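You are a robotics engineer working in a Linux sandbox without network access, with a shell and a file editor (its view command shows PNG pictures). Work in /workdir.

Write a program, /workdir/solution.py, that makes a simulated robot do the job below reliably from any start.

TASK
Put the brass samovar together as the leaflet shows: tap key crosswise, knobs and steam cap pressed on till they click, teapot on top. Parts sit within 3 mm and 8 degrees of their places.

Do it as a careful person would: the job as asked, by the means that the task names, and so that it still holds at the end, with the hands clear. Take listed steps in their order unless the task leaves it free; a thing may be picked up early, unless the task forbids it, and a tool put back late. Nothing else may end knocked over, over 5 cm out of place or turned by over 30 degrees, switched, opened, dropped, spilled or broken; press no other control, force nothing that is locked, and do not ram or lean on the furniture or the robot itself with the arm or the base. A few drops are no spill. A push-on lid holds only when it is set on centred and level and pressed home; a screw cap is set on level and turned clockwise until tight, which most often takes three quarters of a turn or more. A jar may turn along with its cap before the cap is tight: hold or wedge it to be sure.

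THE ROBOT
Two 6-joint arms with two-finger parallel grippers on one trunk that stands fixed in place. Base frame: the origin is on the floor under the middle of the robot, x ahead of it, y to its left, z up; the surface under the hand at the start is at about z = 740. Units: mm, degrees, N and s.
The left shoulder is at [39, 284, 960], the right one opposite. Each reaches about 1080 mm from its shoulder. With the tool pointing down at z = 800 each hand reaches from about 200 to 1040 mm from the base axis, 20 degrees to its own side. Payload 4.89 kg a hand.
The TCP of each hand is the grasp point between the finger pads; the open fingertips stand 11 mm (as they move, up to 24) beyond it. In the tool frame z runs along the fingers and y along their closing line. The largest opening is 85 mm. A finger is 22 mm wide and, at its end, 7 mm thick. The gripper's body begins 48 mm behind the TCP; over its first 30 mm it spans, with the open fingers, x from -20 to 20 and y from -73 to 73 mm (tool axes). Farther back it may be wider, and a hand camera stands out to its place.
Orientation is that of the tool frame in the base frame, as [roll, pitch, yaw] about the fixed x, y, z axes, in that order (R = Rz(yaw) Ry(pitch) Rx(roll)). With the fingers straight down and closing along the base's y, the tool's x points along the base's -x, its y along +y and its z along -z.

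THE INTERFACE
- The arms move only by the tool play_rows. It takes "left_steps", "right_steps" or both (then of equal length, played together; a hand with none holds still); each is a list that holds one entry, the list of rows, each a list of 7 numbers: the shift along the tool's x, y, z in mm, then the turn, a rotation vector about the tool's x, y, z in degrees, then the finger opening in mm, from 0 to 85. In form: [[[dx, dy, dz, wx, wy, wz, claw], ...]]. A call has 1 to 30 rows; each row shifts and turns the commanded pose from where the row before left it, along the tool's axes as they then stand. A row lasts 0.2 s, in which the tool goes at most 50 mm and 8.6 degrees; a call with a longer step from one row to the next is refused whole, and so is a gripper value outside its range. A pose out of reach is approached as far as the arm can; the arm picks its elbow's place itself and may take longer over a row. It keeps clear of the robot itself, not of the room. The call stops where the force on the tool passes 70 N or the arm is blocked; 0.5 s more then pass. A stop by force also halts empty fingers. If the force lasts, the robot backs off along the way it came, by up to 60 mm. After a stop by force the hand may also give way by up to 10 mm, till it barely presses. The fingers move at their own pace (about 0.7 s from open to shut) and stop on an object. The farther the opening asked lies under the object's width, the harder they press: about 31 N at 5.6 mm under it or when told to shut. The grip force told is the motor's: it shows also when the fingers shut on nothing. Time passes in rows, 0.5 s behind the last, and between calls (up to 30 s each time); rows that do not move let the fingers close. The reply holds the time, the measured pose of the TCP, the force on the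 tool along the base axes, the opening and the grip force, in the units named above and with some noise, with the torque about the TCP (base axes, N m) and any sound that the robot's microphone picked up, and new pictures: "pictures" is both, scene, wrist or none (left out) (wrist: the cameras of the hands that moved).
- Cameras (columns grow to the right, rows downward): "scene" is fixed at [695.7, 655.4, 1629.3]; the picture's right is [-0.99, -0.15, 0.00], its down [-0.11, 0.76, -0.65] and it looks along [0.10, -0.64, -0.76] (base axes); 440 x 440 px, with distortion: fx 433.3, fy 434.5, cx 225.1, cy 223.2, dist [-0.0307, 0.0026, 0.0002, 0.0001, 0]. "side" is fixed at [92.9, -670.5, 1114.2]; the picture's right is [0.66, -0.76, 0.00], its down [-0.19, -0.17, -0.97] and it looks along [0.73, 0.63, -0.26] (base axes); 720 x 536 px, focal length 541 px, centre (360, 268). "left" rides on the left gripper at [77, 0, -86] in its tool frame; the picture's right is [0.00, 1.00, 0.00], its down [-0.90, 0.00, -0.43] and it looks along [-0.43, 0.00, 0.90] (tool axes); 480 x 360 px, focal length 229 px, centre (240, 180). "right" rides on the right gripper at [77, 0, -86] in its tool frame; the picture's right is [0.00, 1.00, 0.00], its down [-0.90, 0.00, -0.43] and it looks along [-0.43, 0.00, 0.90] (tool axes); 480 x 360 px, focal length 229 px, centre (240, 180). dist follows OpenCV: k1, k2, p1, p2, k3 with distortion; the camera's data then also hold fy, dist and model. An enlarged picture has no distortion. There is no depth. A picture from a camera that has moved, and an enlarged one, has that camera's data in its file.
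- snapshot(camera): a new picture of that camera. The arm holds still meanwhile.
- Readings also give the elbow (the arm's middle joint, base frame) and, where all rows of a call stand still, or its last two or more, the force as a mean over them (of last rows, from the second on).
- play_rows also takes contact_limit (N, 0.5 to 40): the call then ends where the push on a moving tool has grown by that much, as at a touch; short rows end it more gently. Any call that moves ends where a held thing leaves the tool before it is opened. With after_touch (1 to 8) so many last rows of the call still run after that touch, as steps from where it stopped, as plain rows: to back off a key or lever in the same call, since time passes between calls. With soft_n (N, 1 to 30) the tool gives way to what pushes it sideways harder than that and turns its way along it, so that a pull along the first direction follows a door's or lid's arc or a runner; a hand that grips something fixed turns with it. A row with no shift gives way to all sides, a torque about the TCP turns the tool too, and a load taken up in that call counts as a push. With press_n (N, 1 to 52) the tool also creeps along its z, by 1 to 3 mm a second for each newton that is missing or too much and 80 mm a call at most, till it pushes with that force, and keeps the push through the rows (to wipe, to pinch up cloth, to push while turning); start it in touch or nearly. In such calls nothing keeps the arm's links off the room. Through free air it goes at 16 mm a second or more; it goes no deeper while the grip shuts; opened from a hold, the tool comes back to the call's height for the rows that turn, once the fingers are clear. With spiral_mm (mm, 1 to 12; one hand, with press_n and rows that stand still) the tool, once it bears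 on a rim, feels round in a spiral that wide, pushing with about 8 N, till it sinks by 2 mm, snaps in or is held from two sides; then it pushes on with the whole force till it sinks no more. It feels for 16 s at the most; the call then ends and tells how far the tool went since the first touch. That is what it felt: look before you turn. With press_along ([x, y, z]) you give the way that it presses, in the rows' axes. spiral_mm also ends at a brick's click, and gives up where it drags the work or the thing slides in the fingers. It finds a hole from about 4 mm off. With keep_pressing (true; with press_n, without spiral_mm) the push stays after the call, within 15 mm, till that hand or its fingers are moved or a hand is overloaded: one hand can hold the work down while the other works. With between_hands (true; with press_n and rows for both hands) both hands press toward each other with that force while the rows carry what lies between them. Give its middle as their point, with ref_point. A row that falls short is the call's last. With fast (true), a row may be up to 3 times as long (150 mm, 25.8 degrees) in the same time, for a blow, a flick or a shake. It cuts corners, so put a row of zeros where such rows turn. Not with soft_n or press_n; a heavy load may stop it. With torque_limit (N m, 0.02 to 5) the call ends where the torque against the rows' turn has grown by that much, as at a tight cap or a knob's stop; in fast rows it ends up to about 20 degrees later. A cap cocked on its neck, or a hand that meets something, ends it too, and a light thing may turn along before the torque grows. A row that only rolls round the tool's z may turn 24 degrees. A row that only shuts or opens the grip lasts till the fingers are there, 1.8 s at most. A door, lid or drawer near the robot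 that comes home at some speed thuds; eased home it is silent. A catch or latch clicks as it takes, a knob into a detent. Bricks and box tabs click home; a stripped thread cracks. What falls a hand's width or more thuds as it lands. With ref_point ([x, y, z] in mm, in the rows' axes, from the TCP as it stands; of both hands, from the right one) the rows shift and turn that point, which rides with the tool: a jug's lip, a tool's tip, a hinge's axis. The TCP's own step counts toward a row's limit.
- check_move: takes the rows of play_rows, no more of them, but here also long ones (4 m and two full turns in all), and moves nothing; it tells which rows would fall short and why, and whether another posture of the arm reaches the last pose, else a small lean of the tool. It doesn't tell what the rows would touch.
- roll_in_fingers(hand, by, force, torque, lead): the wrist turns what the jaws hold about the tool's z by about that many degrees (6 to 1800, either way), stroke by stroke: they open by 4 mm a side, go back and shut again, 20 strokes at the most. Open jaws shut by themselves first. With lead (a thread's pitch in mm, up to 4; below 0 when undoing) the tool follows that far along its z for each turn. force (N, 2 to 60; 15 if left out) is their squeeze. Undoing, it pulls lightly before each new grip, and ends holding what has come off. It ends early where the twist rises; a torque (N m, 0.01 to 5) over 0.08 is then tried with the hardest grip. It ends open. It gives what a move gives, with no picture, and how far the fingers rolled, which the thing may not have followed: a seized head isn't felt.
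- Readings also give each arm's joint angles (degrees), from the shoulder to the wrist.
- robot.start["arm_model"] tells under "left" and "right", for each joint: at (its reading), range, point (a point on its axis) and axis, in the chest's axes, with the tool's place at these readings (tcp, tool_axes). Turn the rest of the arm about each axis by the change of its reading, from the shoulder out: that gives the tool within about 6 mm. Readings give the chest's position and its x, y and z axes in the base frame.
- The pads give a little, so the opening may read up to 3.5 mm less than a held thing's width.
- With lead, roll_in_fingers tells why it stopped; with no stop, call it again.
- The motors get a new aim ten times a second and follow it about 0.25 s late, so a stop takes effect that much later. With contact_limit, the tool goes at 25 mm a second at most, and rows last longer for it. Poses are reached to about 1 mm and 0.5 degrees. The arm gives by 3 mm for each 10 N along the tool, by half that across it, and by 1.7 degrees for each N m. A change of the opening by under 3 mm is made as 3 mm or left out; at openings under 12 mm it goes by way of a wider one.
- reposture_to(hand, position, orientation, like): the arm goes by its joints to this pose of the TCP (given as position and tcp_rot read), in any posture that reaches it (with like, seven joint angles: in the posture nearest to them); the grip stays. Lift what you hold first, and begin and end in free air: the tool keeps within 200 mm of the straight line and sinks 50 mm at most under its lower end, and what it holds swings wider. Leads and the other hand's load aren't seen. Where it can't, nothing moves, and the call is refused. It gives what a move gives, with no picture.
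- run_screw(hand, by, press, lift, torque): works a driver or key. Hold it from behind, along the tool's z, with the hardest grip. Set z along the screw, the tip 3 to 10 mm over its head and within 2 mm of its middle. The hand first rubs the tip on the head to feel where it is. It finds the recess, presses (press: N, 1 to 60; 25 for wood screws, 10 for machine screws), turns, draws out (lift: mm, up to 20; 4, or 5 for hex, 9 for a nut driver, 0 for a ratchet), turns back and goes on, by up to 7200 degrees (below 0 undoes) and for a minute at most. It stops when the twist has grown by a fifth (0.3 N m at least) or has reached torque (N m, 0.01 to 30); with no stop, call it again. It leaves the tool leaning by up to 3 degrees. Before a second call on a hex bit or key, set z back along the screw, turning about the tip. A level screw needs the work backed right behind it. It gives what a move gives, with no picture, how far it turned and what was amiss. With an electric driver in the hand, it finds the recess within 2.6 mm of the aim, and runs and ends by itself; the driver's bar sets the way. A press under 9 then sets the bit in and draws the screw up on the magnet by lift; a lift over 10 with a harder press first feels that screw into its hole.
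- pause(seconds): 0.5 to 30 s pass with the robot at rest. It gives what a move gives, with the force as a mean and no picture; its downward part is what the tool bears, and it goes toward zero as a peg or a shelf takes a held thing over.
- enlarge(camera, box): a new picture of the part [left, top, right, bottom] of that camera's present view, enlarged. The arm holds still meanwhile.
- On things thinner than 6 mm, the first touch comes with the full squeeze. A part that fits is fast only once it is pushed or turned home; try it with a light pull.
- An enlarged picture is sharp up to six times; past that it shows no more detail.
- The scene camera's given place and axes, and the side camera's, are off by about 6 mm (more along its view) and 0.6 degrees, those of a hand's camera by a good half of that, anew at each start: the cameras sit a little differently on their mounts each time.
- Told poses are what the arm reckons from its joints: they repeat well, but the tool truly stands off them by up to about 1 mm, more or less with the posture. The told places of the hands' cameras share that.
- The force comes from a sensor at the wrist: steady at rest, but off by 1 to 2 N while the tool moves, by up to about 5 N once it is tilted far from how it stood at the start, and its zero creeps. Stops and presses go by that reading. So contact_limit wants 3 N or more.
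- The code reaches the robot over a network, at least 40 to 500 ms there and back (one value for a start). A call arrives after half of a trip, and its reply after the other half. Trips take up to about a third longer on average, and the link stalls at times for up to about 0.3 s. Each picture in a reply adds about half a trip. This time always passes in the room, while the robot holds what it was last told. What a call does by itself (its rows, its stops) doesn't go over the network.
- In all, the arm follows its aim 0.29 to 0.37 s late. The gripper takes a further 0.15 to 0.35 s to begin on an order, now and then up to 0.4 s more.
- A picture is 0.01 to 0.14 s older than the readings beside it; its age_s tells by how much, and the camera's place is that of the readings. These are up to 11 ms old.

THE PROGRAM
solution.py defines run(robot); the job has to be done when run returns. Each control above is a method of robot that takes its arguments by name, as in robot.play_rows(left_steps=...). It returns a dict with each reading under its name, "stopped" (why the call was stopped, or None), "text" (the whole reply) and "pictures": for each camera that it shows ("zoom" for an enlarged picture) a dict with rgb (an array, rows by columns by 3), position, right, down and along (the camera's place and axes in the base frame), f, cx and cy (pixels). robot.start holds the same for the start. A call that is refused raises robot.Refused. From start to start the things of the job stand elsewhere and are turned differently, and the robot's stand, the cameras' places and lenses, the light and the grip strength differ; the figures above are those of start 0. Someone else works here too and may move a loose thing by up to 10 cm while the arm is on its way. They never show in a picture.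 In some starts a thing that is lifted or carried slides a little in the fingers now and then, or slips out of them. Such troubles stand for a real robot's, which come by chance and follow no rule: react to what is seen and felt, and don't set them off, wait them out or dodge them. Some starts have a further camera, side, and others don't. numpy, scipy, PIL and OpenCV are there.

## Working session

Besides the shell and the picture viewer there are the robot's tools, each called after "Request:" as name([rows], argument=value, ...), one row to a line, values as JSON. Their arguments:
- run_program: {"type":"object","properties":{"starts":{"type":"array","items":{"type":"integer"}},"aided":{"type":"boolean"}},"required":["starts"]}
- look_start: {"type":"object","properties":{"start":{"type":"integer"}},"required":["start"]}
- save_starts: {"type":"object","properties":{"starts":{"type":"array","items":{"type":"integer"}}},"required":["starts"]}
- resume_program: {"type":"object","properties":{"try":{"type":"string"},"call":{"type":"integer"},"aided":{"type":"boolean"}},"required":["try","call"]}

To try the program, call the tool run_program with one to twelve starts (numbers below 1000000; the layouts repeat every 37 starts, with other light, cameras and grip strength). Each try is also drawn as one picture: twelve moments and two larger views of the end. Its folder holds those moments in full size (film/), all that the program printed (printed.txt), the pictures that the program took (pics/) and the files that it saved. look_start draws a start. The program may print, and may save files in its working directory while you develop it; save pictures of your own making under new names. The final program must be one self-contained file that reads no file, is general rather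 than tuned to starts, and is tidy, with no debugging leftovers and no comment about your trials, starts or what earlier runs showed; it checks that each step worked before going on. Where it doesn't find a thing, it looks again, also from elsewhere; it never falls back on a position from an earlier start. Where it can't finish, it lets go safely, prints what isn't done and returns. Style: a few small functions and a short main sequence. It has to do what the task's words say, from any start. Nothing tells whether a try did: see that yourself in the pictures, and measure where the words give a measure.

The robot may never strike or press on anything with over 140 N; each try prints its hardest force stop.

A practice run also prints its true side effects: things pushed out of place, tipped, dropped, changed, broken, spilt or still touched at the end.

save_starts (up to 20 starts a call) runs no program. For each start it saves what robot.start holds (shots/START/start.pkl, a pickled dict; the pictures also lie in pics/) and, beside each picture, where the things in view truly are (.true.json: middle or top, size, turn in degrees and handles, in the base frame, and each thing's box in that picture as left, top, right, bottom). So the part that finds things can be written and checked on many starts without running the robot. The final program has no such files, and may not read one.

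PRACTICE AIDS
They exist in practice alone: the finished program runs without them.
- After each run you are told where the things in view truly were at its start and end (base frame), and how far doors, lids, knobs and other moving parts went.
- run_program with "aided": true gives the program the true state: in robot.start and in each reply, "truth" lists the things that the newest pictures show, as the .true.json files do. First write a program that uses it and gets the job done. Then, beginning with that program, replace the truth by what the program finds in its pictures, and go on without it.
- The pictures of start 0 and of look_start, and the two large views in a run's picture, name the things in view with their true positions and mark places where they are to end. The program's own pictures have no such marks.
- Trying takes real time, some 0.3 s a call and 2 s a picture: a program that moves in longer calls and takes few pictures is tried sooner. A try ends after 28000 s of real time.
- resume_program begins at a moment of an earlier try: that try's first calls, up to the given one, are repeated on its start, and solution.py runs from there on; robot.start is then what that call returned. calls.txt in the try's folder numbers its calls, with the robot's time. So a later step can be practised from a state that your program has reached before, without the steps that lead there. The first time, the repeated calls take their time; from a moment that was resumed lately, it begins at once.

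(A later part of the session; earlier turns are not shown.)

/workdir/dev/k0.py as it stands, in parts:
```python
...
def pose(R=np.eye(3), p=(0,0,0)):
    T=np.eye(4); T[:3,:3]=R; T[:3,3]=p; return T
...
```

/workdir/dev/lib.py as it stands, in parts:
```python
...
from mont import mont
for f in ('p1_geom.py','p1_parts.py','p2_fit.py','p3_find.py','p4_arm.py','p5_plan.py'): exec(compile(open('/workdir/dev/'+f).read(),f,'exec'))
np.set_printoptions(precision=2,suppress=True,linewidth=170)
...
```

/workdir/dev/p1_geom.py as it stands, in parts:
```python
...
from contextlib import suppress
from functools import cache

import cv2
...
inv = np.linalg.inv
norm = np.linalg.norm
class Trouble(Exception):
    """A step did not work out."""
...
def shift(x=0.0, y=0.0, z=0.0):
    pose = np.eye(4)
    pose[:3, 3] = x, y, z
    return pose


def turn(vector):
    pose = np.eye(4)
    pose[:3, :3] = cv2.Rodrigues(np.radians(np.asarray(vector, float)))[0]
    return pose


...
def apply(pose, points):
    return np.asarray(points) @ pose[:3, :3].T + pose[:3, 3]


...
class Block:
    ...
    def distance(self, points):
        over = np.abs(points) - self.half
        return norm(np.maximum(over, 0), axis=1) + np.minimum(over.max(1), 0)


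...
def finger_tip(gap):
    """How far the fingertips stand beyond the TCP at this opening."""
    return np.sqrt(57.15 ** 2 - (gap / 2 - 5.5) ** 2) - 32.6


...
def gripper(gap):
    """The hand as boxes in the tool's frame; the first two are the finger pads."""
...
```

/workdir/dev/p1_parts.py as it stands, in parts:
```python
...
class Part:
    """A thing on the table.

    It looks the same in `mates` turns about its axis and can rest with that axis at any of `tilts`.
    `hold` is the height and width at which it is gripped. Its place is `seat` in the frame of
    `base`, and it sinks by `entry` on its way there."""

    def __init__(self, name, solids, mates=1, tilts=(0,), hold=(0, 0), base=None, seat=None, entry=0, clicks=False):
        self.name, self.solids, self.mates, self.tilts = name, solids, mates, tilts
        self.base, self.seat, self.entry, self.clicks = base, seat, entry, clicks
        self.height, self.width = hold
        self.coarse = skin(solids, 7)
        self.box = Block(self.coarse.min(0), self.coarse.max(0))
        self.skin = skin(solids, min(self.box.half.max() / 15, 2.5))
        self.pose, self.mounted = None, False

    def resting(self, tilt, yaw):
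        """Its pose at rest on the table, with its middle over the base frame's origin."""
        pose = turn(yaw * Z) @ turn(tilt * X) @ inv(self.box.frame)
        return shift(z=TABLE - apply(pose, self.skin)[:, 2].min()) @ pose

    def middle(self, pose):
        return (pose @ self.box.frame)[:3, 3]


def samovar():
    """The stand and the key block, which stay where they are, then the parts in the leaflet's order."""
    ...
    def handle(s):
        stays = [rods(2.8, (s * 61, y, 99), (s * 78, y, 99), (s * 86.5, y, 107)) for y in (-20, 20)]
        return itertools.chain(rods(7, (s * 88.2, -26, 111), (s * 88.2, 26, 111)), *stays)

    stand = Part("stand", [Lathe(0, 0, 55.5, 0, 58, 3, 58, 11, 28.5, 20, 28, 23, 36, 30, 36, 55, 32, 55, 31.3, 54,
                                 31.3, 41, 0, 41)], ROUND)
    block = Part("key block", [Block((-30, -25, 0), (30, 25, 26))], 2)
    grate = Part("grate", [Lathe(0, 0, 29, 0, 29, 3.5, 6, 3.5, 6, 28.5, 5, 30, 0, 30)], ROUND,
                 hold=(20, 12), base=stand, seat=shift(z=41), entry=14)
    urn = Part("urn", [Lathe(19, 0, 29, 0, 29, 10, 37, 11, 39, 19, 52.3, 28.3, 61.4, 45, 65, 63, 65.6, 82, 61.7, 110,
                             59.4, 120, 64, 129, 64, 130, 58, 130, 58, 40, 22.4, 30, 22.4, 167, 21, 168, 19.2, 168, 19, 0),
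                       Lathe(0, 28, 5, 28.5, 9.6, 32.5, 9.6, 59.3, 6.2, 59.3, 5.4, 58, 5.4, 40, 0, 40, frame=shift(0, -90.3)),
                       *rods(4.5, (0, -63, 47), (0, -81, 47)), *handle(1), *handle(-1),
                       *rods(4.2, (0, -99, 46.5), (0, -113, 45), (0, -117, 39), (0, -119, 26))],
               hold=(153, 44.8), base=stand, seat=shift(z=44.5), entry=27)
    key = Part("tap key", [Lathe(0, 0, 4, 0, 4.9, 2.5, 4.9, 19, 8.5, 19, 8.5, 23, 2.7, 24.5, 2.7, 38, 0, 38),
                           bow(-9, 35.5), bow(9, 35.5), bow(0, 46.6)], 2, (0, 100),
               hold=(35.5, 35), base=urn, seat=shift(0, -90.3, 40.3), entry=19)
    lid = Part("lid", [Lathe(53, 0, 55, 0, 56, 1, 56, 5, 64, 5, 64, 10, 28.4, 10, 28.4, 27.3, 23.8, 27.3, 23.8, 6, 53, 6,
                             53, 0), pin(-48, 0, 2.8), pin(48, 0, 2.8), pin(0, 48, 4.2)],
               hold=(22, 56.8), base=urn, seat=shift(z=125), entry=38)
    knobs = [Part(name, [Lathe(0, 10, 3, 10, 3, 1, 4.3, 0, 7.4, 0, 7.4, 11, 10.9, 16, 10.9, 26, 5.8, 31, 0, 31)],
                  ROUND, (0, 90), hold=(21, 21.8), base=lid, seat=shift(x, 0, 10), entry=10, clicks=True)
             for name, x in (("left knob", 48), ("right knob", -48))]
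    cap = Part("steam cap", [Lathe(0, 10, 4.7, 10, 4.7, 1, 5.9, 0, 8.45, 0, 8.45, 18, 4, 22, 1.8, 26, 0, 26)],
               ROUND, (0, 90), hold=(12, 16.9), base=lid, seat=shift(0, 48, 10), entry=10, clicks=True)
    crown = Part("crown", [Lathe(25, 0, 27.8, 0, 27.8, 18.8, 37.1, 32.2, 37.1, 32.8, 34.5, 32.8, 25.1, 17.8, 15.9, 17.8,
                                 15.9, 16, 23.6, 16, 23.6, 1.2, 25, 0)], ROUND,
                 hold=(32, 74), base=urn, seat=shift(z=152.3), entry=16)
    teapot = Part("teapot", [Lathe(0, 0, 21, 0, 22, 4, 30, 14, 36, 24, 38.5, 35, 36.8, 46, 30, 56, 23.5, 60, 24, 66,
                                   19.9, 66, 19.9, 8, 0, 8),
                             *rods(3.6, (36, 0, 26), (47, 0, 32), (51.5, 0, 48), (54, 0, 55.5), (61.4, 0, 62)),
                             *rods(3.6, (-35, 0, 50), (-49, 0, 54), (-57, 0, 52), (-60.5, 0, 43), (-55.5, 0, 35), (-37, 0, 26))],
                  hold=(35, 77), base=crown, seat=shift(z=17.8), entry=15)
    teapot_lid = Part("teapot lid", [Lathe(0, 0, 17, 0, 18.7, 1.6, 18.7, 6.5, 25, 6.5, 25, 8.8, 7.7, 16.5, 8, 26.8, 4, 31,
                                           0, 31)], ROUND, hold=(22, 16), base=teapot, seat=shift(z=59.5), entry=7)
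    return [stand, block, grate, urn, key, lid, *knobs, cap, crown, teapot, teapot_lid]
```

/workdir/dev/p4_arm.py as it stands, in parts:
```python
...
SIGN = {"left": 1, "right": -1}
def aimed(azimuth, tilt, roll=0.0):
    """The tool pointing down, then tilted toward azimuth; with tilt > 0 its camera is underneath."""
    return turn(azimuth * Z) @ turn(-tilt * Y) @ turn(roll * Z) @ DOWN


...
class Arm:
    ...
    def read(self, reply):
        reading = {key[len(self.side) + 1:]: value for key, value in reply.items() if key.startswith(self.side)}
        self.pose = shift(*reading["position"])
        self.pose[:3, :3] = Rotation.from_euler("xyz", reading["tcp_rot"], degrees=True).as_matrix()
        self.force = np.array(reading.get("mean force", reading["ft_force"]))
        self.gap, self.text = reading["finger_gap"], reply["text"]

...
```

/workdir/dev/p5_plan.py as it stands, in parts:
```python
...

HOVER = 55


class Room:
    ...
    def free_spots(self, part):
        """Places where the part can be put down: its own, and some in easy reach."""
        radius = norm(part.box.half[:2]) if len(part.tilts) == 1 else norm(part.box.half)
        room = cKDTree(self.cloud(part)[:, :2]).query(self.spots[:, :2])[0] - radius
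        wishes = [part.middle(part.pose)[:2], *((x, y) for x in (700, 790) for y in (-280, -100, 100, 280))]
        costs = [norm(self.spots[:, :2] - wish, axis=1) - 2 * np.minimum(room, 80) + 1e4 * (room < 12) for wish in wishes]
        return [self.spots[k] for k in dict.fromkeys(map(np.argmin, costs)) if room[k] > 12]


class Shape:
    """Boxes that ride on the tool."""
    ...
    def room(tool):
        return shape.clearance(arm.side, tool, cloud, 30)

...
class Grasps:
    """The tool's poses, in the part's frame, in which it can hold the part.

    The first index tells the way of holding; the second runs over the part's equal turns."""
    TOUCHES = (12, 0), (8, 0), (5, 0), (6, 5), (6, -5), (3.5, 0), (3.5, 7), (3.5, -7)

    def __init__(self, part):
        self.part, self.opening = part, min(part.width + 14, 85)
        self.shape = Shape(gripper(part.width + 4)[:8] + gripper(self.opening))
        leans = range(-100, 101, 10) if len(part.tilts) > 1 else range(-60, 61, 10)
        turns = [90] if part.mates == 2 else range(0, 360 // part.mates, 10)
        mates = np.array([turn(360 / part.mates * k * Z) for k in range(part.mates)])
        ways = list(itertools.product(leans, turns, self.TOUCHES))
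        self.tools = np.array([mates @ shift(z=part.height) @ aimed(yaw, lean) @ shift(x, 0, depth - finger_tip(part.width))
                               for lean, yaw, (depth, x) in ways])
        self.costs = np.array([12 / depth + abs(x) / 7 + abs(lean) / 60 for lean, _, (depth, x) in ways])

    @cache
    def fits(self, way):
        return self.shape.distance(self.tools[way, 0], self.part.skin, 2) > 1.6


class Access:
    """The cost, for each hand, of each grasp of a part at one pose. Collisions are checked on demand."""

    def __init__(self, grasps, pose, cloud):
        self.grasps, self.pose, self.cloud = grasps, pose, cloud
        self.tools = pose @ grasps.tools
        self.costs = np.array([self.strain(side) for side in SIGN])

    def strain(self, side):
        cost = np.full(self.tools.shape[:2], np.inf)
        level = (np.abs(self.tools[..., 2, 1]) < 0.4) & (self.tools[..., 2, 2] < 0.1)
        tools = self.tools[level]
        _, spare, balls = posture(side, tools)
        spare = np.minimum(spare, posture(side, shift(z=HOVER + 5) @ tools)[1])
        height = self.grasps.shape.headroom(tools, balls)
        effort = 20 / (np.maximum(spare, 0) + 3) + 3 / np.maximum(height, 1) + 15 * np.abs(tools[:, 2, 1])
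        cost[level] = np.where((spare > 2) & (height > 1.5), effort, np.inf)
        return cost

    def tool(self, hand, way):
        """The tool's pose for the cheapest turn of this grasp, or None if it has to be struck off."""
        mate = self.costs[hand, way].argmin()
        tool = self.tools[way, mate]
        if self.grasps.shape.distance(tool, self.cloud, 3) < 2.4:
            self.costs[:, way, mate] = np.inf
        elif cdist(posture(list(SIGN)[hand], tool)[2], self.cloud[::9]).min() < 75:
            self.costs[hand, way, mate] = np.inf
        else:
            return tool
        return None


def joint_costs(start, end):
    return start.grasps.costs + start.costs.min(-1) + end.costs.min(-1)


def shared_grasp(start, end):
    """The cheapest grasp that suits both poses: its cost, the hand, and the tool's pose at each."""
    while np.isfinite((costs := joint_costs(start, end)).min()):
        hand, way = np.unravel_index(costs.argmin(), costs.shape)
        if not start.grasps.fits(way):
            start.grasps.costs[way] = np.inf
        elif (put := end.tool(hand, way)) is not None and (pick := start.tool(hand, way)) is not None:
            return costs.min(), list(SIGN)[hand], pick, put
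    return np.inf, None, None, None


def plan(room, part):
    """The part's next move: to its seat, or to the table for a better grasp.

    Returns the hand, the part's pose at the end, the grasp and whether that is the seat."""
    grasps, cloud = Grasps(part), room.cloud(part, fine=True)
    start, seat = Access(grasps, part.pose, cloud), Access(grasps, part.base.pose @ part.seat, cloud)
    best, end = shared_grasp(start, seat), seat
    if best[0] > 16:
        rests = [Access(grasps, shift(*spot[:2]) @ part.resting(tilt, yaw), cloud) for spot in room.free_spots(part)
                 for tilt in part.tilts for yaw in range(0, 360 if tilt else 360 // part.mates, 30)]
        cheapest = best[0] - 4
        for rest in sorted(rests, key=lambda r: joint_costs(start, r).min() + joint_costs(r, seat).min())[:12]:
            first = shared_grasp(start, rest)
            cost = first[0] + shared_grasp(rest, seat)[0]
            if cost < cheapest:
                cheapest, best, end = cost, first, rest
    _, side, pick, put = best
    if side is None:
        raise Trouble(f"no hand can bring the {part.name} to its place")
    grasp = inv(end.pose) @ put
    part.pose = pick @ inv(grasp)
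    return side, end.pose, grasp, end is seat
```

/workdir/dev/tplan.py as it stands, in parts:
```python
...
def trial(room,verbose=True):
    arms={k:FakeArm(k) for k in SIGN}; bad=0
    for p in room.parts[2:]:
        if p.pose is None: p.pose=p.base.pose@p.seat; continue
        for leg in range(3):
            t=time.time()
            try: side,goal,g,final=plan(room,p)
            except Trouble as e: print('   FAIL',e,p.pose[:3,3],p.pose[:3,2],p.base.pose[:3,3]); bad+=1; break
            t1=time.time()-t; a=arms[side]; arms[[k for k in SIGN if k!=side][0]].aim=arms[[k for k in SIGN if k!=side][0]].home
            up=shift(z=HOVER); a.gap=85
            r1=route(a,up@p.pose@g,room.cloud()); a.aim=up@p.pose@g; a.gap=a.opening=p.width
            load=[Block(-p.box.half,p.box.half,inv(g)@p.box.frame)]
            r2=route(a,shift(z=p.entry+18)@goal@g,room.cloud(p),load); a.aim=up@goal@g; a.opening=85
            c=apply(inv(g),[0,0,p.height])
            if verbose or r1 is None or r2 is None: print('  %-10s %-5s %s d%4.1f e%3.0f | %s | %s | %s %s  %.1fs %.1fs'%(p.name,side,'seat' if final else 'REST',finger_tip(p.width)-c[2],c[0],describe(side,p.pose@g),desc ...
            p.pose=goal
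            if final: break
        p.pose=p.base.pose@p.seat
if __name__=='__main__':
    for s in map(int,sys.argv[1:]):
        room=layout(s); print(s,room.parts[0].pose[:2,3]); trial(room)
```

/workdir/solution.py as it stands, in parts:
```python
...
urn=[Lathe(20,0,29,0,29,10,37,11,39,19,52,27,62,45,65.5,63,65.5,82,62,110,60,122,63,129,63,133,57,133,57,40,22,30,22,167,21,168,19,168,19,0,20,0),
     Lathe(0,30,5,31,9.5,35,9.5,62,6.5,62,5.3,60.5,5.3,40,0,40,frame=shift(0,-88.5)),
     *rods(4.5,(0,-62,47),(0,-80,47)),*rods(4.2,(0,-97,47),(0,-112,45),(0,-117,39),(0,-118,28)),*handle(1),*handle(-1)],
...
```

```bash
cd /workdir/dev && python - <<'E'
s=open('p5_plan.py').read()
s=s.replace('''        self.grasps, self.pose, self.cloud = grasps, pose, cloud
''','''        self.grasps, self.pose, self.cloud = grasps, pose, cloud
''')
old=s[s.index("def joint_costs("):]
new='''def shared_grasp(start, end):
    """The cheapest grasp that suits both poses: its cost, the hand, and the tool's pose at each."""
    while np.isfinite((costs := start.grasps.costs + start.costs.min(-1) + end.costs.min(-1)).min()):
        hand, way = np.unravel_index(costs.argmin(), costs.shape)
        if not start.grasps.fits(way):
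            start.grasps.costs[way] = np.inf
        elif (put := end.tool(hand, way)) is not None and (pick := start.tool(hand, way)) is not None:
            return costs.min(), list(SIGN)[hand], pick, put
    return np.inf, None, None, None


def cheapest_chain(stops, ends, legs):
    """The cheapest series of moves from the first stop to one of the ends, as far as is known, and its cost."""
    costs = np.array([stop.costs.min(-1) + stop.grasps.costs / 2 + REGRASP / 2 for stop in stops]).reshape(len(stops), -1)
    done = np.array([stop in ends for stop in stops])
    to_go, chains = np.where(done, 0, np.inf), [[stop] for stop in stops]
    for _ in range(legs):
        arrive = costs + to_go[:, None]
        total = costs + arrive.min(0)
        following = arrive.argmin(0)[total.argmin(1)]
        chains = [[stop] + ([] if end else chains[k]) for stop, end, k in zip(stops, done, following)]
        to_go = np.where(done, 0, total.min(1))
    return chains[0], to_go[0]


def first_move(stops, ends, legs):
    """The first move of the cheapest chain that is free of collisions, or None."""
    while np.isfinite((found := cheapest_chain(stops, ends, legs))[1]):
        moves = [shared_grasp(*pair) for pair in itertools.pairwise(found[0])]
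        if sum(move[0] + REGRASP for move in moves) < found[1] + 0.5:
            return *moves[0], found[0][1]
    return None


def plan(room, part, seat):
    """The part's next move toward the seat; without a seat, to anywhere clear of the samovar.

    Returns the hand, the grasp, and the part's pose after the move."""
    grasps, cloud = Grasps(part), room.cloud(part, fine=True)
    start = Access(grasps, part.pose, cloud)
    ends = [] if seat is None else [Access(grasps, seat, cloud)]
    move = ends and first_move([start, *ends], ends, 1)
    if not move or move[0] > 12:
        rests = [Access(grasps, shift(*spot[:2]) @ part.resting(tilt, yaw), cloud) for spot in room.free_spots(part)
                 for tilt in part.tilts for yaw in range(0, 360 if tilt else 360 // part.mates, 30)]
        move = first_move([start, *ends, *rests], ends or rests, 3)
    if not move:
        raise Trouble(f"no hand can bring the {part.name} to its place")
    _, side, pick, put, end = move
    grasp = inv(end.pose) @ put
    part.pose = pick @ inv(grasp)
    return side, grasp, end.pose


def hemmed_in(room, part, urn):
    """Whether the part will be hard to get at once the urn is in its place."""
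    seat = urn.base.pose @ urn.seat
    if norm((part.middle(part.pose) - seat[:3, 3])[:2]) > 260:
        return False
    access = Access(Grasps(part), part.pose, np.vstack([room.cloud(part, fine=True), apply(seat, urn.skin)]))
    return shared_grasp(access, access)[0] > 12
'''
s=s.replace(old,new).replace("HOVER = 55\n","HOVER = 55\nREGRASP = 4\n")
s=s.replace('''        wishes = [''','''        room = np.minimum(room, norm(self.spots[:, :2] - self.parts[0].pose[:2, 3], axis=1) - 140 - radius)
        wishes = [''')
s=s.replace('''        self.grasps, self.pose, self.cloud = grasps, pose, cloud
        self.tools = pose @ grasps.tools
        self.costs = np.array([self.strain(side) for side in SIGN])
''','''        self.grasps, self.pose, self.cloud = grasps, pose, cloud
        self.tools = pose @ grasps.tools
        self.costs = np.array([self.strain(side) for side in SIGN])

    @cached_property
    def near(self):
        return self.cloud[norm(self.cloud - self.pose @ (0, 0, self.grasps.part.height, 1)[:3], axis=1) < 260]
'''.replace("self.pose @ (0, 0, self.grasps.part.height, 1)[:3]","apply(self.pose, self.grasps.part.height * Z)"))
s=s.replace("self.grasps.shape.distance(tool, self.cloud, 3)","self.grasps.shape.distance(tool, self.near, 3)")
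open('p5_plan.py','w').write(s)
s=open('p1_geom.py').read()
s=s.replace("import cache\n","import cache, cached_property\n")
open('p1_geom.py','w').write(s)
s=open('tplan.py').read()
s=s.replace('''    for p in room.parts[2:]:
        if p.pose is None: p.pose=p.base.pose@p.seat; continue
        for leg in range(3):
            t=time.time()
            try: side,goal,g,final=plan(room,p)
''','''    todo=[(p,True) for p in room.parts[2:3]]+[(p,False) for p in room.parts[4:]]+[(p,True) for p in room.parts[3:]]
    for p,real in todo:
        if not real and (p.pose is None or not hemmed_in(room,p,room.parts[3])): continue
        if p.pose is None: p.pose=p.base.pose@p.seat; continue
        for leg in range(5):
            t=time.time(); seat=p.base.pose@p.seat if real else None
            try: side,g,goal=plan(room,p,seat); final=goal is seat
''').replace('''            if final: break
        p.pose=p.base.pose@p.seat''','''            if final or not real: break
        if real: p.pose=p.base.pose@p.seat''').replace("'seat' if final else 'REST'","'seat' if final else 'ASIDE' if not real else 'REST' if goal[2,2]>.9 else 'LIE '")
open('tplan.py','w').write(s)
E
export OMP_NUM_THREADS=1 OPENBLAS_NUM_THREADS=1; (timeout 500 python tplan.py 0 2 > /tmp/a.txt 2>&1 &  timeout 500 python tplan.py 1 15 > /tmp/b.txt 2>&1; wait); cat /tmp/a.txt /tmp/b.txt
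```

```text
0 [870. -50.]
  grate      right seat d12.0 e -0 | az  37 tilt 10 q6  -14 sp 37 | az  20 tilt 10 q6   -4 sp 44 | 21 6  0.1s 0.0s
  tap key    left  ASIDE d12.0 e -0 | az -32 tilt 30 q6  -17 sp 36 | az -30 tilt 30 q6  -22 sp 57 | 21 7  0.2s 0.0s
  urn        left  seat d12.0 e  0 | az -87 tilt 30 q6  -98 sp 43 | az  10 tilt 30 q6   33 sp 38 | 13 16  0.2s 0.1s
  tap key    left  seat d12.0 e -0 | az -30 tilt 10 q6  -22 sp 55 | az   0 tilt 10 q6   25 sp 49 | 14 10  0.0s 0.1s
  lid        right seat d 8.0 e -0 | az  90 tilt 10 q6   90 sp 26 | az -20 tilt 10 q6 -143 sp 29 | 18 41  0.2s 0.1s
  left knob  right LIE  d 5.0 e  0 | az  52 tilt 10 q6  -44 sp 53 | az -60 tilt 10 q6   73 sp 54 | 20 18  1.3s 0.0s
  left knob  right seat d 6.0 e -5 | az 120 tilt 60 q6   33 sp 31 | az  50 tilt 30 q6  -39 sp 55 | 12 27  0.1s 0.0s
  right knob right seat d 6.0 e -5 | az-176 tilt 30 q6   -2 sp 45 | az -50 tilt 60 q6   76 sp 14 | 12 18  0.5s 0.1s
  steam cap  right REST d 3.5 e -7 | az -43 tilt 70 q6 -109 sp  4 | az 110 tilt 20 q6 -115 sp 57 | 35 15  2.6s 0.0s
  steam cap  right seat d 5.0 e  0 | az 110 tilt 20 q6 -114 sp 57 | az  20 tilt 20 q6   -5 sp 36 | 2 16  0.1s 0.1s
  crown      right seat d12.0 e -0 | az -42 tilt 20 q6   39 sp 58 | az  20 tilt 20 q6   -4 sp 47 | 16 16  0.0s 0.1s
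  teapot     right seat d12.0 e -0 | az  80 tilt 20 q6   87 sp 34 | az -40 tilt 20 q6 -121 sp 25 | 20 40  0.2s 0.1s
  teapot lid right seat d 3.5 e  7 | az  47 tilt 30 q6   -7 sp 31 | az  20 tilt 30 q6   -4 sp 52 | 22 18  0.1s 0.1s
2 [870. -50.]
  grate      right seat d12.0 e -0 | az  42 tilt 10 q6  -20 sp 56 | az  20 tilt 10 q6   -4 sp 44 | 18 7  0.0s 0.0s
  steam cap  right ASIDE d 3.5 e  0 | az  23 tilt 10 q6  -16 sp 33 | az 120 tilt 10 q6 -109 sp 61 | 5 16  0.7s 0.0s
  urn        left  seat d12.0 e  0 | az -39 tilt 30 q6  -36 sp 47 | az   0 tilt 30 q6   22 sp 42 | 17 10  0.2s 0.0s
  tap key    left  seat d12.0 e -0 | az   5 tilt 10 q6   -6 sp 59 | az   0 tilt 10 q6   25 sp 49 | 17 16  0.0s 0.1s
  lid        right seat d 8.0 e -0 | az   7 tilt 20 q6   -4 sp 58 | az  -0 tilt 20 q6   17 sp 48 | 15 15  0.2s 0.1s
  left knob  right seat d 6.0 e -5 | az 134 tilt 50 q6   20 sp 47 | az  50 tilt 40 q6  -38 sp 48 | 15 26  0.1s 0.1s
  right knob right seat d 6.0 e  5 | az -93 tilt 40 q6  102 sp 34 | az -50 tilt 50 q6 -103 sp 23 | 23 38  0.6s 0.3s
  steam cap  right REST d 3.5 e -7 | az -60 tilt 70 q6  -76 sp  4 | az -40 tilt 20 q6   44 sp 58 | 14 29  2.5s 0.0s
  steam cap  right seat d 5.0 e  0 | az -40 tilt 20 q6   44 sp 58 | az  20 tilt 20 q6   -5 sp 36 | 2 13  0.1s 0.1s
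  crown      right seat d12.0 e -0 | az -62 tilt 20 q6   52 sp 56 | az  20 tilt 20 q6   -4 sp 47 | 18 16  0.0s 0.1s
  teapot     right seat d12.0 e  0 | az -92 tilt 20 q6  -98 sp 40 | az  60 tilt 20 q6  134 sp 39 | 16 33  0.2s 0.1s
  teapot lid right seat d 3.5 e  7 | az  52 tilt 30 q6  -12 sp 38 | az  20 tilt 30 q6   -4 sp 52 | 29 18  0.1s 0.1s
1 [870. -50.]
  grate      right seat d12.0 e -0 | az  39 tilt 10 q6  -19 sp 53 | az  20 tilt 10 q6   -4 sp 44 | 18 6  0.1s 0.0s
   FAIL no hand can bring the left knob to its place [1002.45    2.72  750.89] [-0.6  0.8  0. ] [ 856. -213.  740.]
  urn        left  REST d12.0 e -0 | az -20 tilt 30 q6  -13 sp 42 | az -80 tilt 30 q6 -107 sp 46 | 18 11  0.6s 0.0s
  urn        left  seat d12.0 e  0 | az  70 tilt 30 q6   59 sp 47 | az -50 tilt 30 q6  -29 sp 46 | 23 19  0.2s 0.1s
  tap key    left  seat d 3.5 e -7 | az -92 tilt 30 q6   81 sp 45 | az  -0 tilt 70 q6   13 sp 42 | 24 21  0.0s 0.1s
  lid        right seat d 8.0 e -0 | az  -5 tilt 20 q6   11 sp 53 | az  -0 tilt 20 q6   17 sp 48 | 16 19  0.2s 0.1s
  left knob  left  REST d 6.0 e -5 | az -53 tilt 50 q6  147 sp 26 | az -60 tilt 40 q6  -29 sp 53 | None None  1.1s 0.7s
  left knob  right seat d12.0 e  0 | az 130 tilt 10 q6   61 sp 62 | az  70 tilt 10 q6  121 sp 35 | 15 14  0.1s 0.0s
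  right knob right seat d 6.0 e -5 | az  98 tilt 60 q6   72 sp 16 | az  90 tilt 30 q6  -78 sp 32 | 14 32  0.5s 0.2s
  steam cap  right LIE  d 5.0 e -0 | az -22 tilt  0 q6  -57 sp 57 | az-120 tilt  0 q6   40 sp 55 | 13 16  2.7s 0.0s
  steam cap  right REST d 3.5 e -7 | az 150 tilt 70 q6   11 sp 23 | az  20 tilt 20 q6  -21 sp 57 | 12 16  2.4s 0.0s
  steam cap  right seat d 5.0 e  0 | az  20 tilt 20 q6  -21 sp 57 | az  20 tilt 20 q6   -5 sp 36 | 2 12  0.1s 0.1s
  crown      right seat d12.0 e -0 | az 101 tilt 20 q6 -113 sp 56 | az  20 tilt 20 q6   -4 sp 47 | 14 14  0.0s 0.1s
  teapot     right seat d12.0 e -0 | az 139 tilt 20 q6   24 sp 37 | az  50 tilt 20 q6  144 sp 29 | 15 19  0.2s 0.1s
  teapot lid right seat d 3.5 e  7 | az  58 tilt 30 q6  -14 sp 35 | az  20 tilt 30 q6   -4 sp 52 | 31 20  0.1s 0.1s
15 [870.   0.]
  grate      right seat d12.0 e -0 | az 104 tilt 10 q6  -97 sp 62 | az  30 tilt 10 q6  -11 sp 36 | 17 12  0.0s 0.0s
  urn        left  seat d 6.0 e  5 | az -43 tilt 60 q6  157 sp  5 | az  50 tilt 60 q6 -104 sp 14 | 23 None  0.2s 0.2s
  tap key    left  seat d12.0 e  0 | az -84 tilt 20 q6  -77 sp 42 | az  -0 tilt 20 q6   22 sp 57 | 21 16  0.0s 0.0s
  lid        right seat d 8.0 e -0 | az -32 tilt 20 q6   36 sp 37 | az  60 tilt 20 q6  -43 sp 39 | 19 16  0.2s 0.1s
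  left knob  right LIE  d 5.0 e  0 | az  51 tilt 10 q6  -34 sp 52 | az  60 tilt 10 q6  -62 sp 45 | 12 9  2.1s 0.0s
  left knob  right seat d 5.0 e  0 | az-120 tilt 10 q6  -55 sp 57 | az  50 tilt 80 q6  -10 sp 30 | 4 22  0.1s 0.0s
  right knob left  seat d 8.0 e  0 | az  -4 tilt  0 q6  112 sp 48 | az -60 tilt 90 q6   -0 sp 16 | 20 27  0.1s 0.3s
  steam cap  right LIE  d 5.0 e -0 | az -99 tilt  0 q6   14 sp 56 | az-150 tilt  0 q6   67 sp 60 | 15 9  2.8s 0.0s
  steam cap  right REST d 3.5 e -7 | az 120 tilt 70 q6   23 sp 28 | az -40 tilt 20 q6   44 sp 58 | 12 15  2.5s 0.0s
  steam cap  right seat d 5.0 e  0 | az -40 tilt 20 q6   44 sp 58 | az  20 tilt 20 q6   -2 sp 27 | 2 13  0.1s 0.1s
  crown      right seat d12.0 e -0 | az -69 tilt 20 q6   63 sp 55 | az  30 tilt 20 q6  -11 sp 40 | 19 17  0.0s 0.1s
  teapot     right seat d12.0 e  0 | az  68 tilt 30 q6  -85 sp 39 | az  50 tilt 30 q6  -32 sp 48 | 16 19  0.2s 0.1s
  teapot lid right seat d 3.5 e  7 | az  53 tilt 30 q6  -29 sp 55 | az  30 tilt 30 q6  -11 sp 46 | 12 15  0.1s 0.1s
```

```bash
cd /workdir/dev && python - <<'E'
s=open('p5_plan.py').read()
old=s[s.index("    TOUCHES = "):s.index("    @cache\n")]
new='''    TOUCHES = (12, 0), (8, 0), (5, 0), (3.5, 0), (6, 5), (6, -5), (3.5, 3.5), (3.5, -3.5), (3.5, 7), (3.5, -7)

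    def __init__(self, part):
        low, high, width = part.hold
        self.part, self.opening = part, min(width + 14, 85)
        self.shape = Shape(gripper(width + 4)[:8] + gripper(self.opening))
        leans = range(-100, 101, 10) if len(part.tilts) > 1 else range(-60, 61, 10)
        turns = [90] if part.mates == 2 else range(0, 360 // part.mates, 10)
        mates = np.array([turn(360 / part.mates * k * Z) for k in range(part.mates)])
        heights = {(low + high) / 2, max(high - 2.5, low)}
        aims = [shift(z=z) @ aimed(yaw, lean) for z in heights for lean in leans for yaw in turns]
        ways = np.array([aim @ shift(x, 0, depth - finger_tip(width)) for aim in aims for depth, x in self.TOUCHES])
        self.tools = mates @ ways[:, None]
        line = inv(ways) @ np.linspace((0, 0, low, 1), (0, 0, high, 1), 12).T
        inside = np.minimum(11 - np.abs(line[:, 0]), finger_tip(width) - line[:, 2])
        self.costs = 10 / inside.max(1) + 1 / (inside > 1).mean(1) - 1

'''
s=s.replace(old,new)
s=s.replace("+ 15 * np.abs(tools[:, 2, 1])\n","+ 15 * np.abs(tools[:, 2, 1])\n        effort += 4 * (1 + tools[:, 2, 2])\n")
s=s.replace('''        if self.grasps.shape.distance(tool, self.near, 3) < 2.4:
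''','''        if any(self.grasps.shape.distance(shift(z=z) @ tool, self.near, 6) < least for z, least in self.APPROACH):
''')
s=s.replace('''Collisions are checked on demand."""
''','''Collisions are checked on demand."""
    APPROACH = (0, 2.4), (HOVER / 2, 2.4), (HOVER, 5)
''')
s=s.replace("self.grasps.part.height * Z","self.grasps.part.hold[0] * Z")
open('p5_plan.py','w').write(s)
s=open('p1_parts.py').read()
for a,b in [("hold=(20, 12)","hold=(12, 28, 12)"),("hold=(153, 44.8)","hold=(140, 166, 44.8)"),("hold=(35.5, 35)","hold=(35.5, 35.5, 35)"),("hold=(22, 56.8)","hold=(14, 27, 56.8)"),("hold=(21, 21.8)","hold=(16, 26, 21.8)"),("hold=(12, 16.9)","hold=(6, 18, 16.9)"),("hold=(32, 74)","hold=(32, 32, 74)"),("hold=(35, 77)","hold=(35, 35, 77)"),("hold=(22, 16)","hold=(18, 27, 16)"),("hold=(0, 0)","hold=None"),("        self.height, self.width = hold\n",""),("self.base, self.seat, self.entry, self.clicks = base, seat, entry, clicks","self.hold, self.base, self.seat, self.entry, self.clicks = hold, base, seat, entry, clicks"),("`hold` is the height and width at which it is gripped.","`hold` is the span of heights where it is gripped, and its width there.")]:
    assert a in s,a
    s=s.replace(a,b)
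open('p1_parts.py','w').write(s)
s=open('tplan.py').read()
s=s.replace("p.width","p.hold[2]").replace("p.height","(p.hold[0]+p.hold[1])/2")
s=s.replace("if verbose or r1 is None","if verbose or not final or r1 is None").replace("trial(room)","trial(room,len(sys.argv)<4)")
open('tplan.py','w').write(s)
E
export OMP_NUM_THREADS=1 OPENBLAS_NUM_THREADS=1; (timeout 550 python tplan.py 0 1 2 3 4 5 6 7 8 9 > /tmp/a.txt 2>&1 &  timeout 550 python tplan.py 10 11 12 13 14 15 16 17 18 19 > /tmp/b.txt 2>&1; wait); cat /tmp/a.txt /tmp/b.txt
```

```text
0 [870. -50.]
  tap key    left  ASIDE d12.0 e  0 | az -32 tilt 20 q6  -18 sp 24 | az  -0 tilt 20 q6    5 sp 60 | 21 8  0.2s 0.0s
  left knob  right LIE  d 3.9 e -1 | az  52 tilt 10 q6  -44 sp 53 | az -60 tilt 10 q6   60 sp 46 | 15 18  3.3s 0.0s
  steam cap  right REST d 2.3 e -3 | az -43 tilt 20 q6   70 sp 52 | az  40 tilt 70 q6  149 sp 20 | 10 21  7.5s 0.0s
1 [870. -50.]
   FAIL no hand can bring the left knob to its place [1002.45    2.72  750.89] [-0.6  0.8  0. ] [ 856. -213.  740.]
  urn        left  REST d12.0 e -0 | az -10 tilt 20 q6   -3 sp 26 | az -70 tilt 20 q6  -92 sp 48 | 18 11  1.4s 0.0s
  left knob  left  REST d 3.5 e -7 | az -61 tilt 51 q6  151 sp 22 | az -60 tilt 40 q6  -29 sp 53 | None None  3.9s 0.7s
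  steam cap  right LIE  d 5.0 e -0 | az -22 tilt  0 q6  -57 sp 57 | az-150 tilt  0 q6   68 sp 54 | 17 20  7.8s 0.0s
  steam cap  right REST d 0.5 e -5 | az 120 tilt 60 q6   32 sp 32 | az  30 tilt 30 q6  -32 sp 57 | 10 20  6.7s 0.0s
2 [870. -50.]
  steam cap  right ASIDE d 3.5 e  0 | az  23 tilt 10 q6  -16 sp 33 | az 120 tilt 10 q6 -109 sp 61 | 5 16  1.6s 0.0s
  steam cap  right REST d 2.3 e -3 | az -60 tilt 20 q6   82 sp 53 | az 130 tilt 70 q6   17 sp 36 | 34 15  7.0s 0.0s
3 [870.   0.]
  lid        right ASIDE d 5.0 e  0 | az   0 tilt  0 q6  133 sp 40 | az   0 tilt  0 q6  -47 sp 53 | 19 24  2.4s 0.1s
  steam cap  right REST d 2.3 e -3 | az 113 tilt 20 q6 -110 sp 48 | az 120 tilt 70 q6   14 sp 38 | 18 34  6.8s 0.0s
4 [820. 100.]
  right knob left  LIE  d 5.0 e -0 | az  53 tilt 10 q6   78 sp 44 | az  60 tilt 10 q6   58 sp 60 | 34 17  6.3s 0.1s
  steam cap  left  REST d 2.3 e -3 | az   4 tilt 20 q6   36 sp 47 | az-110 tilt 70 q6   22 sp 29 | 12 18  7.9s 0.1s
5 [870.   0.]
  tap key    right ASIDE d12.0 e -0 | az   0 tilt  0 q6   54 sp 52 | az   0 tilt  0 q6 -108 sp 61 | 18 24  0.2s 0.0s
  steam cap  right ASIDE d 3.5 e  4 | az  10 tilt 10 q6   88 sp 27 | az  90 tilt  0 q6   -3 sp 61 | 31 13  1.3s 0.0s
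  steam cap  right REST d 2.3 e -3 | az  -0 tilt 20 q6   -3 sp 43 | az -90 tilt 70 q6  -30 sp 19 | 17 20  7.1s 0.1s
6 [820.   0.]
  steam cap  right ASIDE d 5.0 e -0 | az-122 tilt  0 q6   53 sp 55 | az  30 tilt  0 q6 -104 sp 62 | 17 24  1.4s 0.0s
  steam cap  left  REST d 2.3 e -3 | az -60 tilt 20 q6  -32 sp 53 | az-120 tilt 70 q6   17 sp 34 | 23 28  7.1s 0.1s
7 [820.   0.]
   FAIL no hand can bring the tap key to its place [991.  22. 740.] [0. 0. 1.] [935.22 358.04 740.  ]
   FAIL no hand can bring the tap key to its place [991.  22. 740.] [0. 0. 1.] [820.    0.  784.5]
  steam cap  left  REST d 2.3 e -3 | az-138 tilt 20 q6 -133 sp 40 | az-120 tilt 70 q6   17 sp 34 | 22 34  7.7s 0.0s
8 [820.  50.]
  steam cap  left  LIE  d 5.0 e -3 | az -41 tilt  0 q6 -102 sp 47 | az -30 tilt  0 q6 -111 sp 55 | 24 13  7.5s 0.0s
  steam cap  left  REST d 2.3 e -3 | az-120 tilt 20 q6 -119 sp 54 | az-110 tilt 70 q6   25 sp 26 | 4 32  7.8s 0.1s
9 [820.   0.]
  tap key    right ASIDE d12.0 e  0 | az  55 tilt 30 q6  144 sp 24 | az 150 tilt 30 q6   25 sp 59 | 25 16  0.2s 0.1s
  steam cap  right REST d 3.5 e -7 | az 137 tilt 70 q6   19 sp 33 | az -30 tilt 20 q6   33 sp 59 | 32 15  7.3s 0.1s
10 [820.   0.]
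  tap key    right ASIDE d12.0 e -0 | az  -5 tilt 20 q6   22 sp 26 | az 120 tilt 20 q6 -115 sp 57 | 21 20  0.2s 0.0s
  steam cap  right REST d 2.3 e -3 | az -68 tilt 20 q6   75 sp 49 | az 150 tilt 70 q6   11 sp 22 | 35 16  8.1s 0.0s
11 [870.   0.]
  lid        right REST d 4.2 e  1 | az  39 tilt 20 q6  -28 sp 50 | az-110 tilt 20 q6  105 sp 54 | 18 None  6.3s 0.3s
  steam cap  right REST d 2.3 e -3 | az  21 tilt 20 q6  -37 sp 32 | az 120 tilt 70 q6   13 sp 40 | 11 19  9.1s 0.0s
12 [870.   0.]
  tap key    left  ASIDE d12.0 e  0 | az   0 tilt  0 q6   26 sp 43 | az   0 tilt  0 q6 -105 sp 60 | 8 21  0.2s 0.0s
  steam cap  right REST d 2.3 e -3 | az  53 tilt 20 q6  -44 sp 54 | az 110 tilt 70 q6   23 sp 28 | 18 24  7.0s 0.0s
13 [820.   0.]
  tap key    left  ASIDE d12.0 e  0 | az   0 tilt  0 q6   60 sp 57 | az   0 tilt  0 q6   86 sp 63 | 21 19  0.2s 0.0s
  steam cap  right REST d 2.3 e -3 | az  38 tilt 20 q6  -25 sp 57 | az 130 tilt 70 q6   18 sp 34 | 16 20  7.8s 0.0s
14 [870.   0.]
  steam cap  left  REST d 2.3 e -3 | az-142 tilt 20 q6 -117 sp 45 | az-110 tilt 70 q6   25 sp 26 | 20 35  6.9s 0.1s
15 [870.   0.]
  urn        left  seat d 6.0 e  5 | az -43 tilt 60 q6  157 sp  5 | az  50 tilt 60 q6 -104 sp 14 | 23 None  0.2s 0.2s
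  left knob  right LIE  d 5.0 e -0 | az  51 tilt 10 q6  -34 sp 52 | az -30 tilt 10 q6   43 sp 52 | 12 13  6.5s 0.0s
  steam cap  right REST d 2.3 e -3 | az 171 tilt 20 q6 -168 sp  5 | az 140 tilt 70 q6   16 sp 33 | 27 36  7.5s 0.0s
16 [870.   0.]
   FAIL no hand can bring the right knob to its place [916.15  43.62 750.89] [-0.34 -0.94  0.  ] [ 791. -149.  740.]
   FAIL no hand can bring the right knob to its place [916.15  43.62 750.89] [-0.34 -0.94  0.  ] [870.    0.  909.5]
  steam cap  left  REST d 0.5 e -5 | az   2 tilt 60 q6 -152 sp 21 | az -70 tilt 30 q6  -40 sp 53 | 38 22  7.5s 0.0s
17 [820. -50.]
   FAIL no hand can bring the left knob to its place [968.5  -14.39 750.89] [ 0.87 -0.5   0.  ] [ 904. -213.  740.]
   FAIL no hand can bring the left knob to its place [968.5  -14.39 750.89] [ 0.87 -0.5   0.  ] [820.  -50.  909.5]
  steam cap  right REST d 2.3 e -3 | az -49 tilt 20 q6   53 sp 37 | az  40 tilt 70 q6  151 sp 21 | 12 20  7.9s 0.0s
18 [820.   0.]
  right knob right LIE  d 6.0 e -3 | az -60 tilt  0 q6  -31 sp 30 | az-120 tilt  0 q6   38 sp 54 | 12 10  3.4s 0.0s
  steam cap  right LIE  d 3.5 e -4 | az  -2 tilt 10 q6  -87 sp 25 | az-150 tilt  0 q6   66 sp 61 | 23 23  7.7s 0.0s
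  steam cap  right REST d 0.5 e -5 | az 120 tilt 60 q6   31 sp 33 | az -40 tilt 30 q6   51 sp 49 | 10 15  7.9s 0.0s
19 [870.   0.]
  left knob  left  ASIDE d 5.0 e  0 | az -24 tilt 10 q6  -12 sp 17 | az -90 tilt 10 q6  -93 sp 61 | 5 11  1.2s 0.0s
  steam cap  right LIE  d 4.1 e  3 | az  33 tilt 10 q6  -32 sp 35 | az -60 tilt 10 q6   64 sp 51 | 18 15  7.7s 0.0s
  steam cap  right REST d 0.5 e -5 | az 120 tilt 60 q6   27 sp 37 | az -30 tilt 30 q6   33 sp 51 | 12 15  7.3s 0.0s
```

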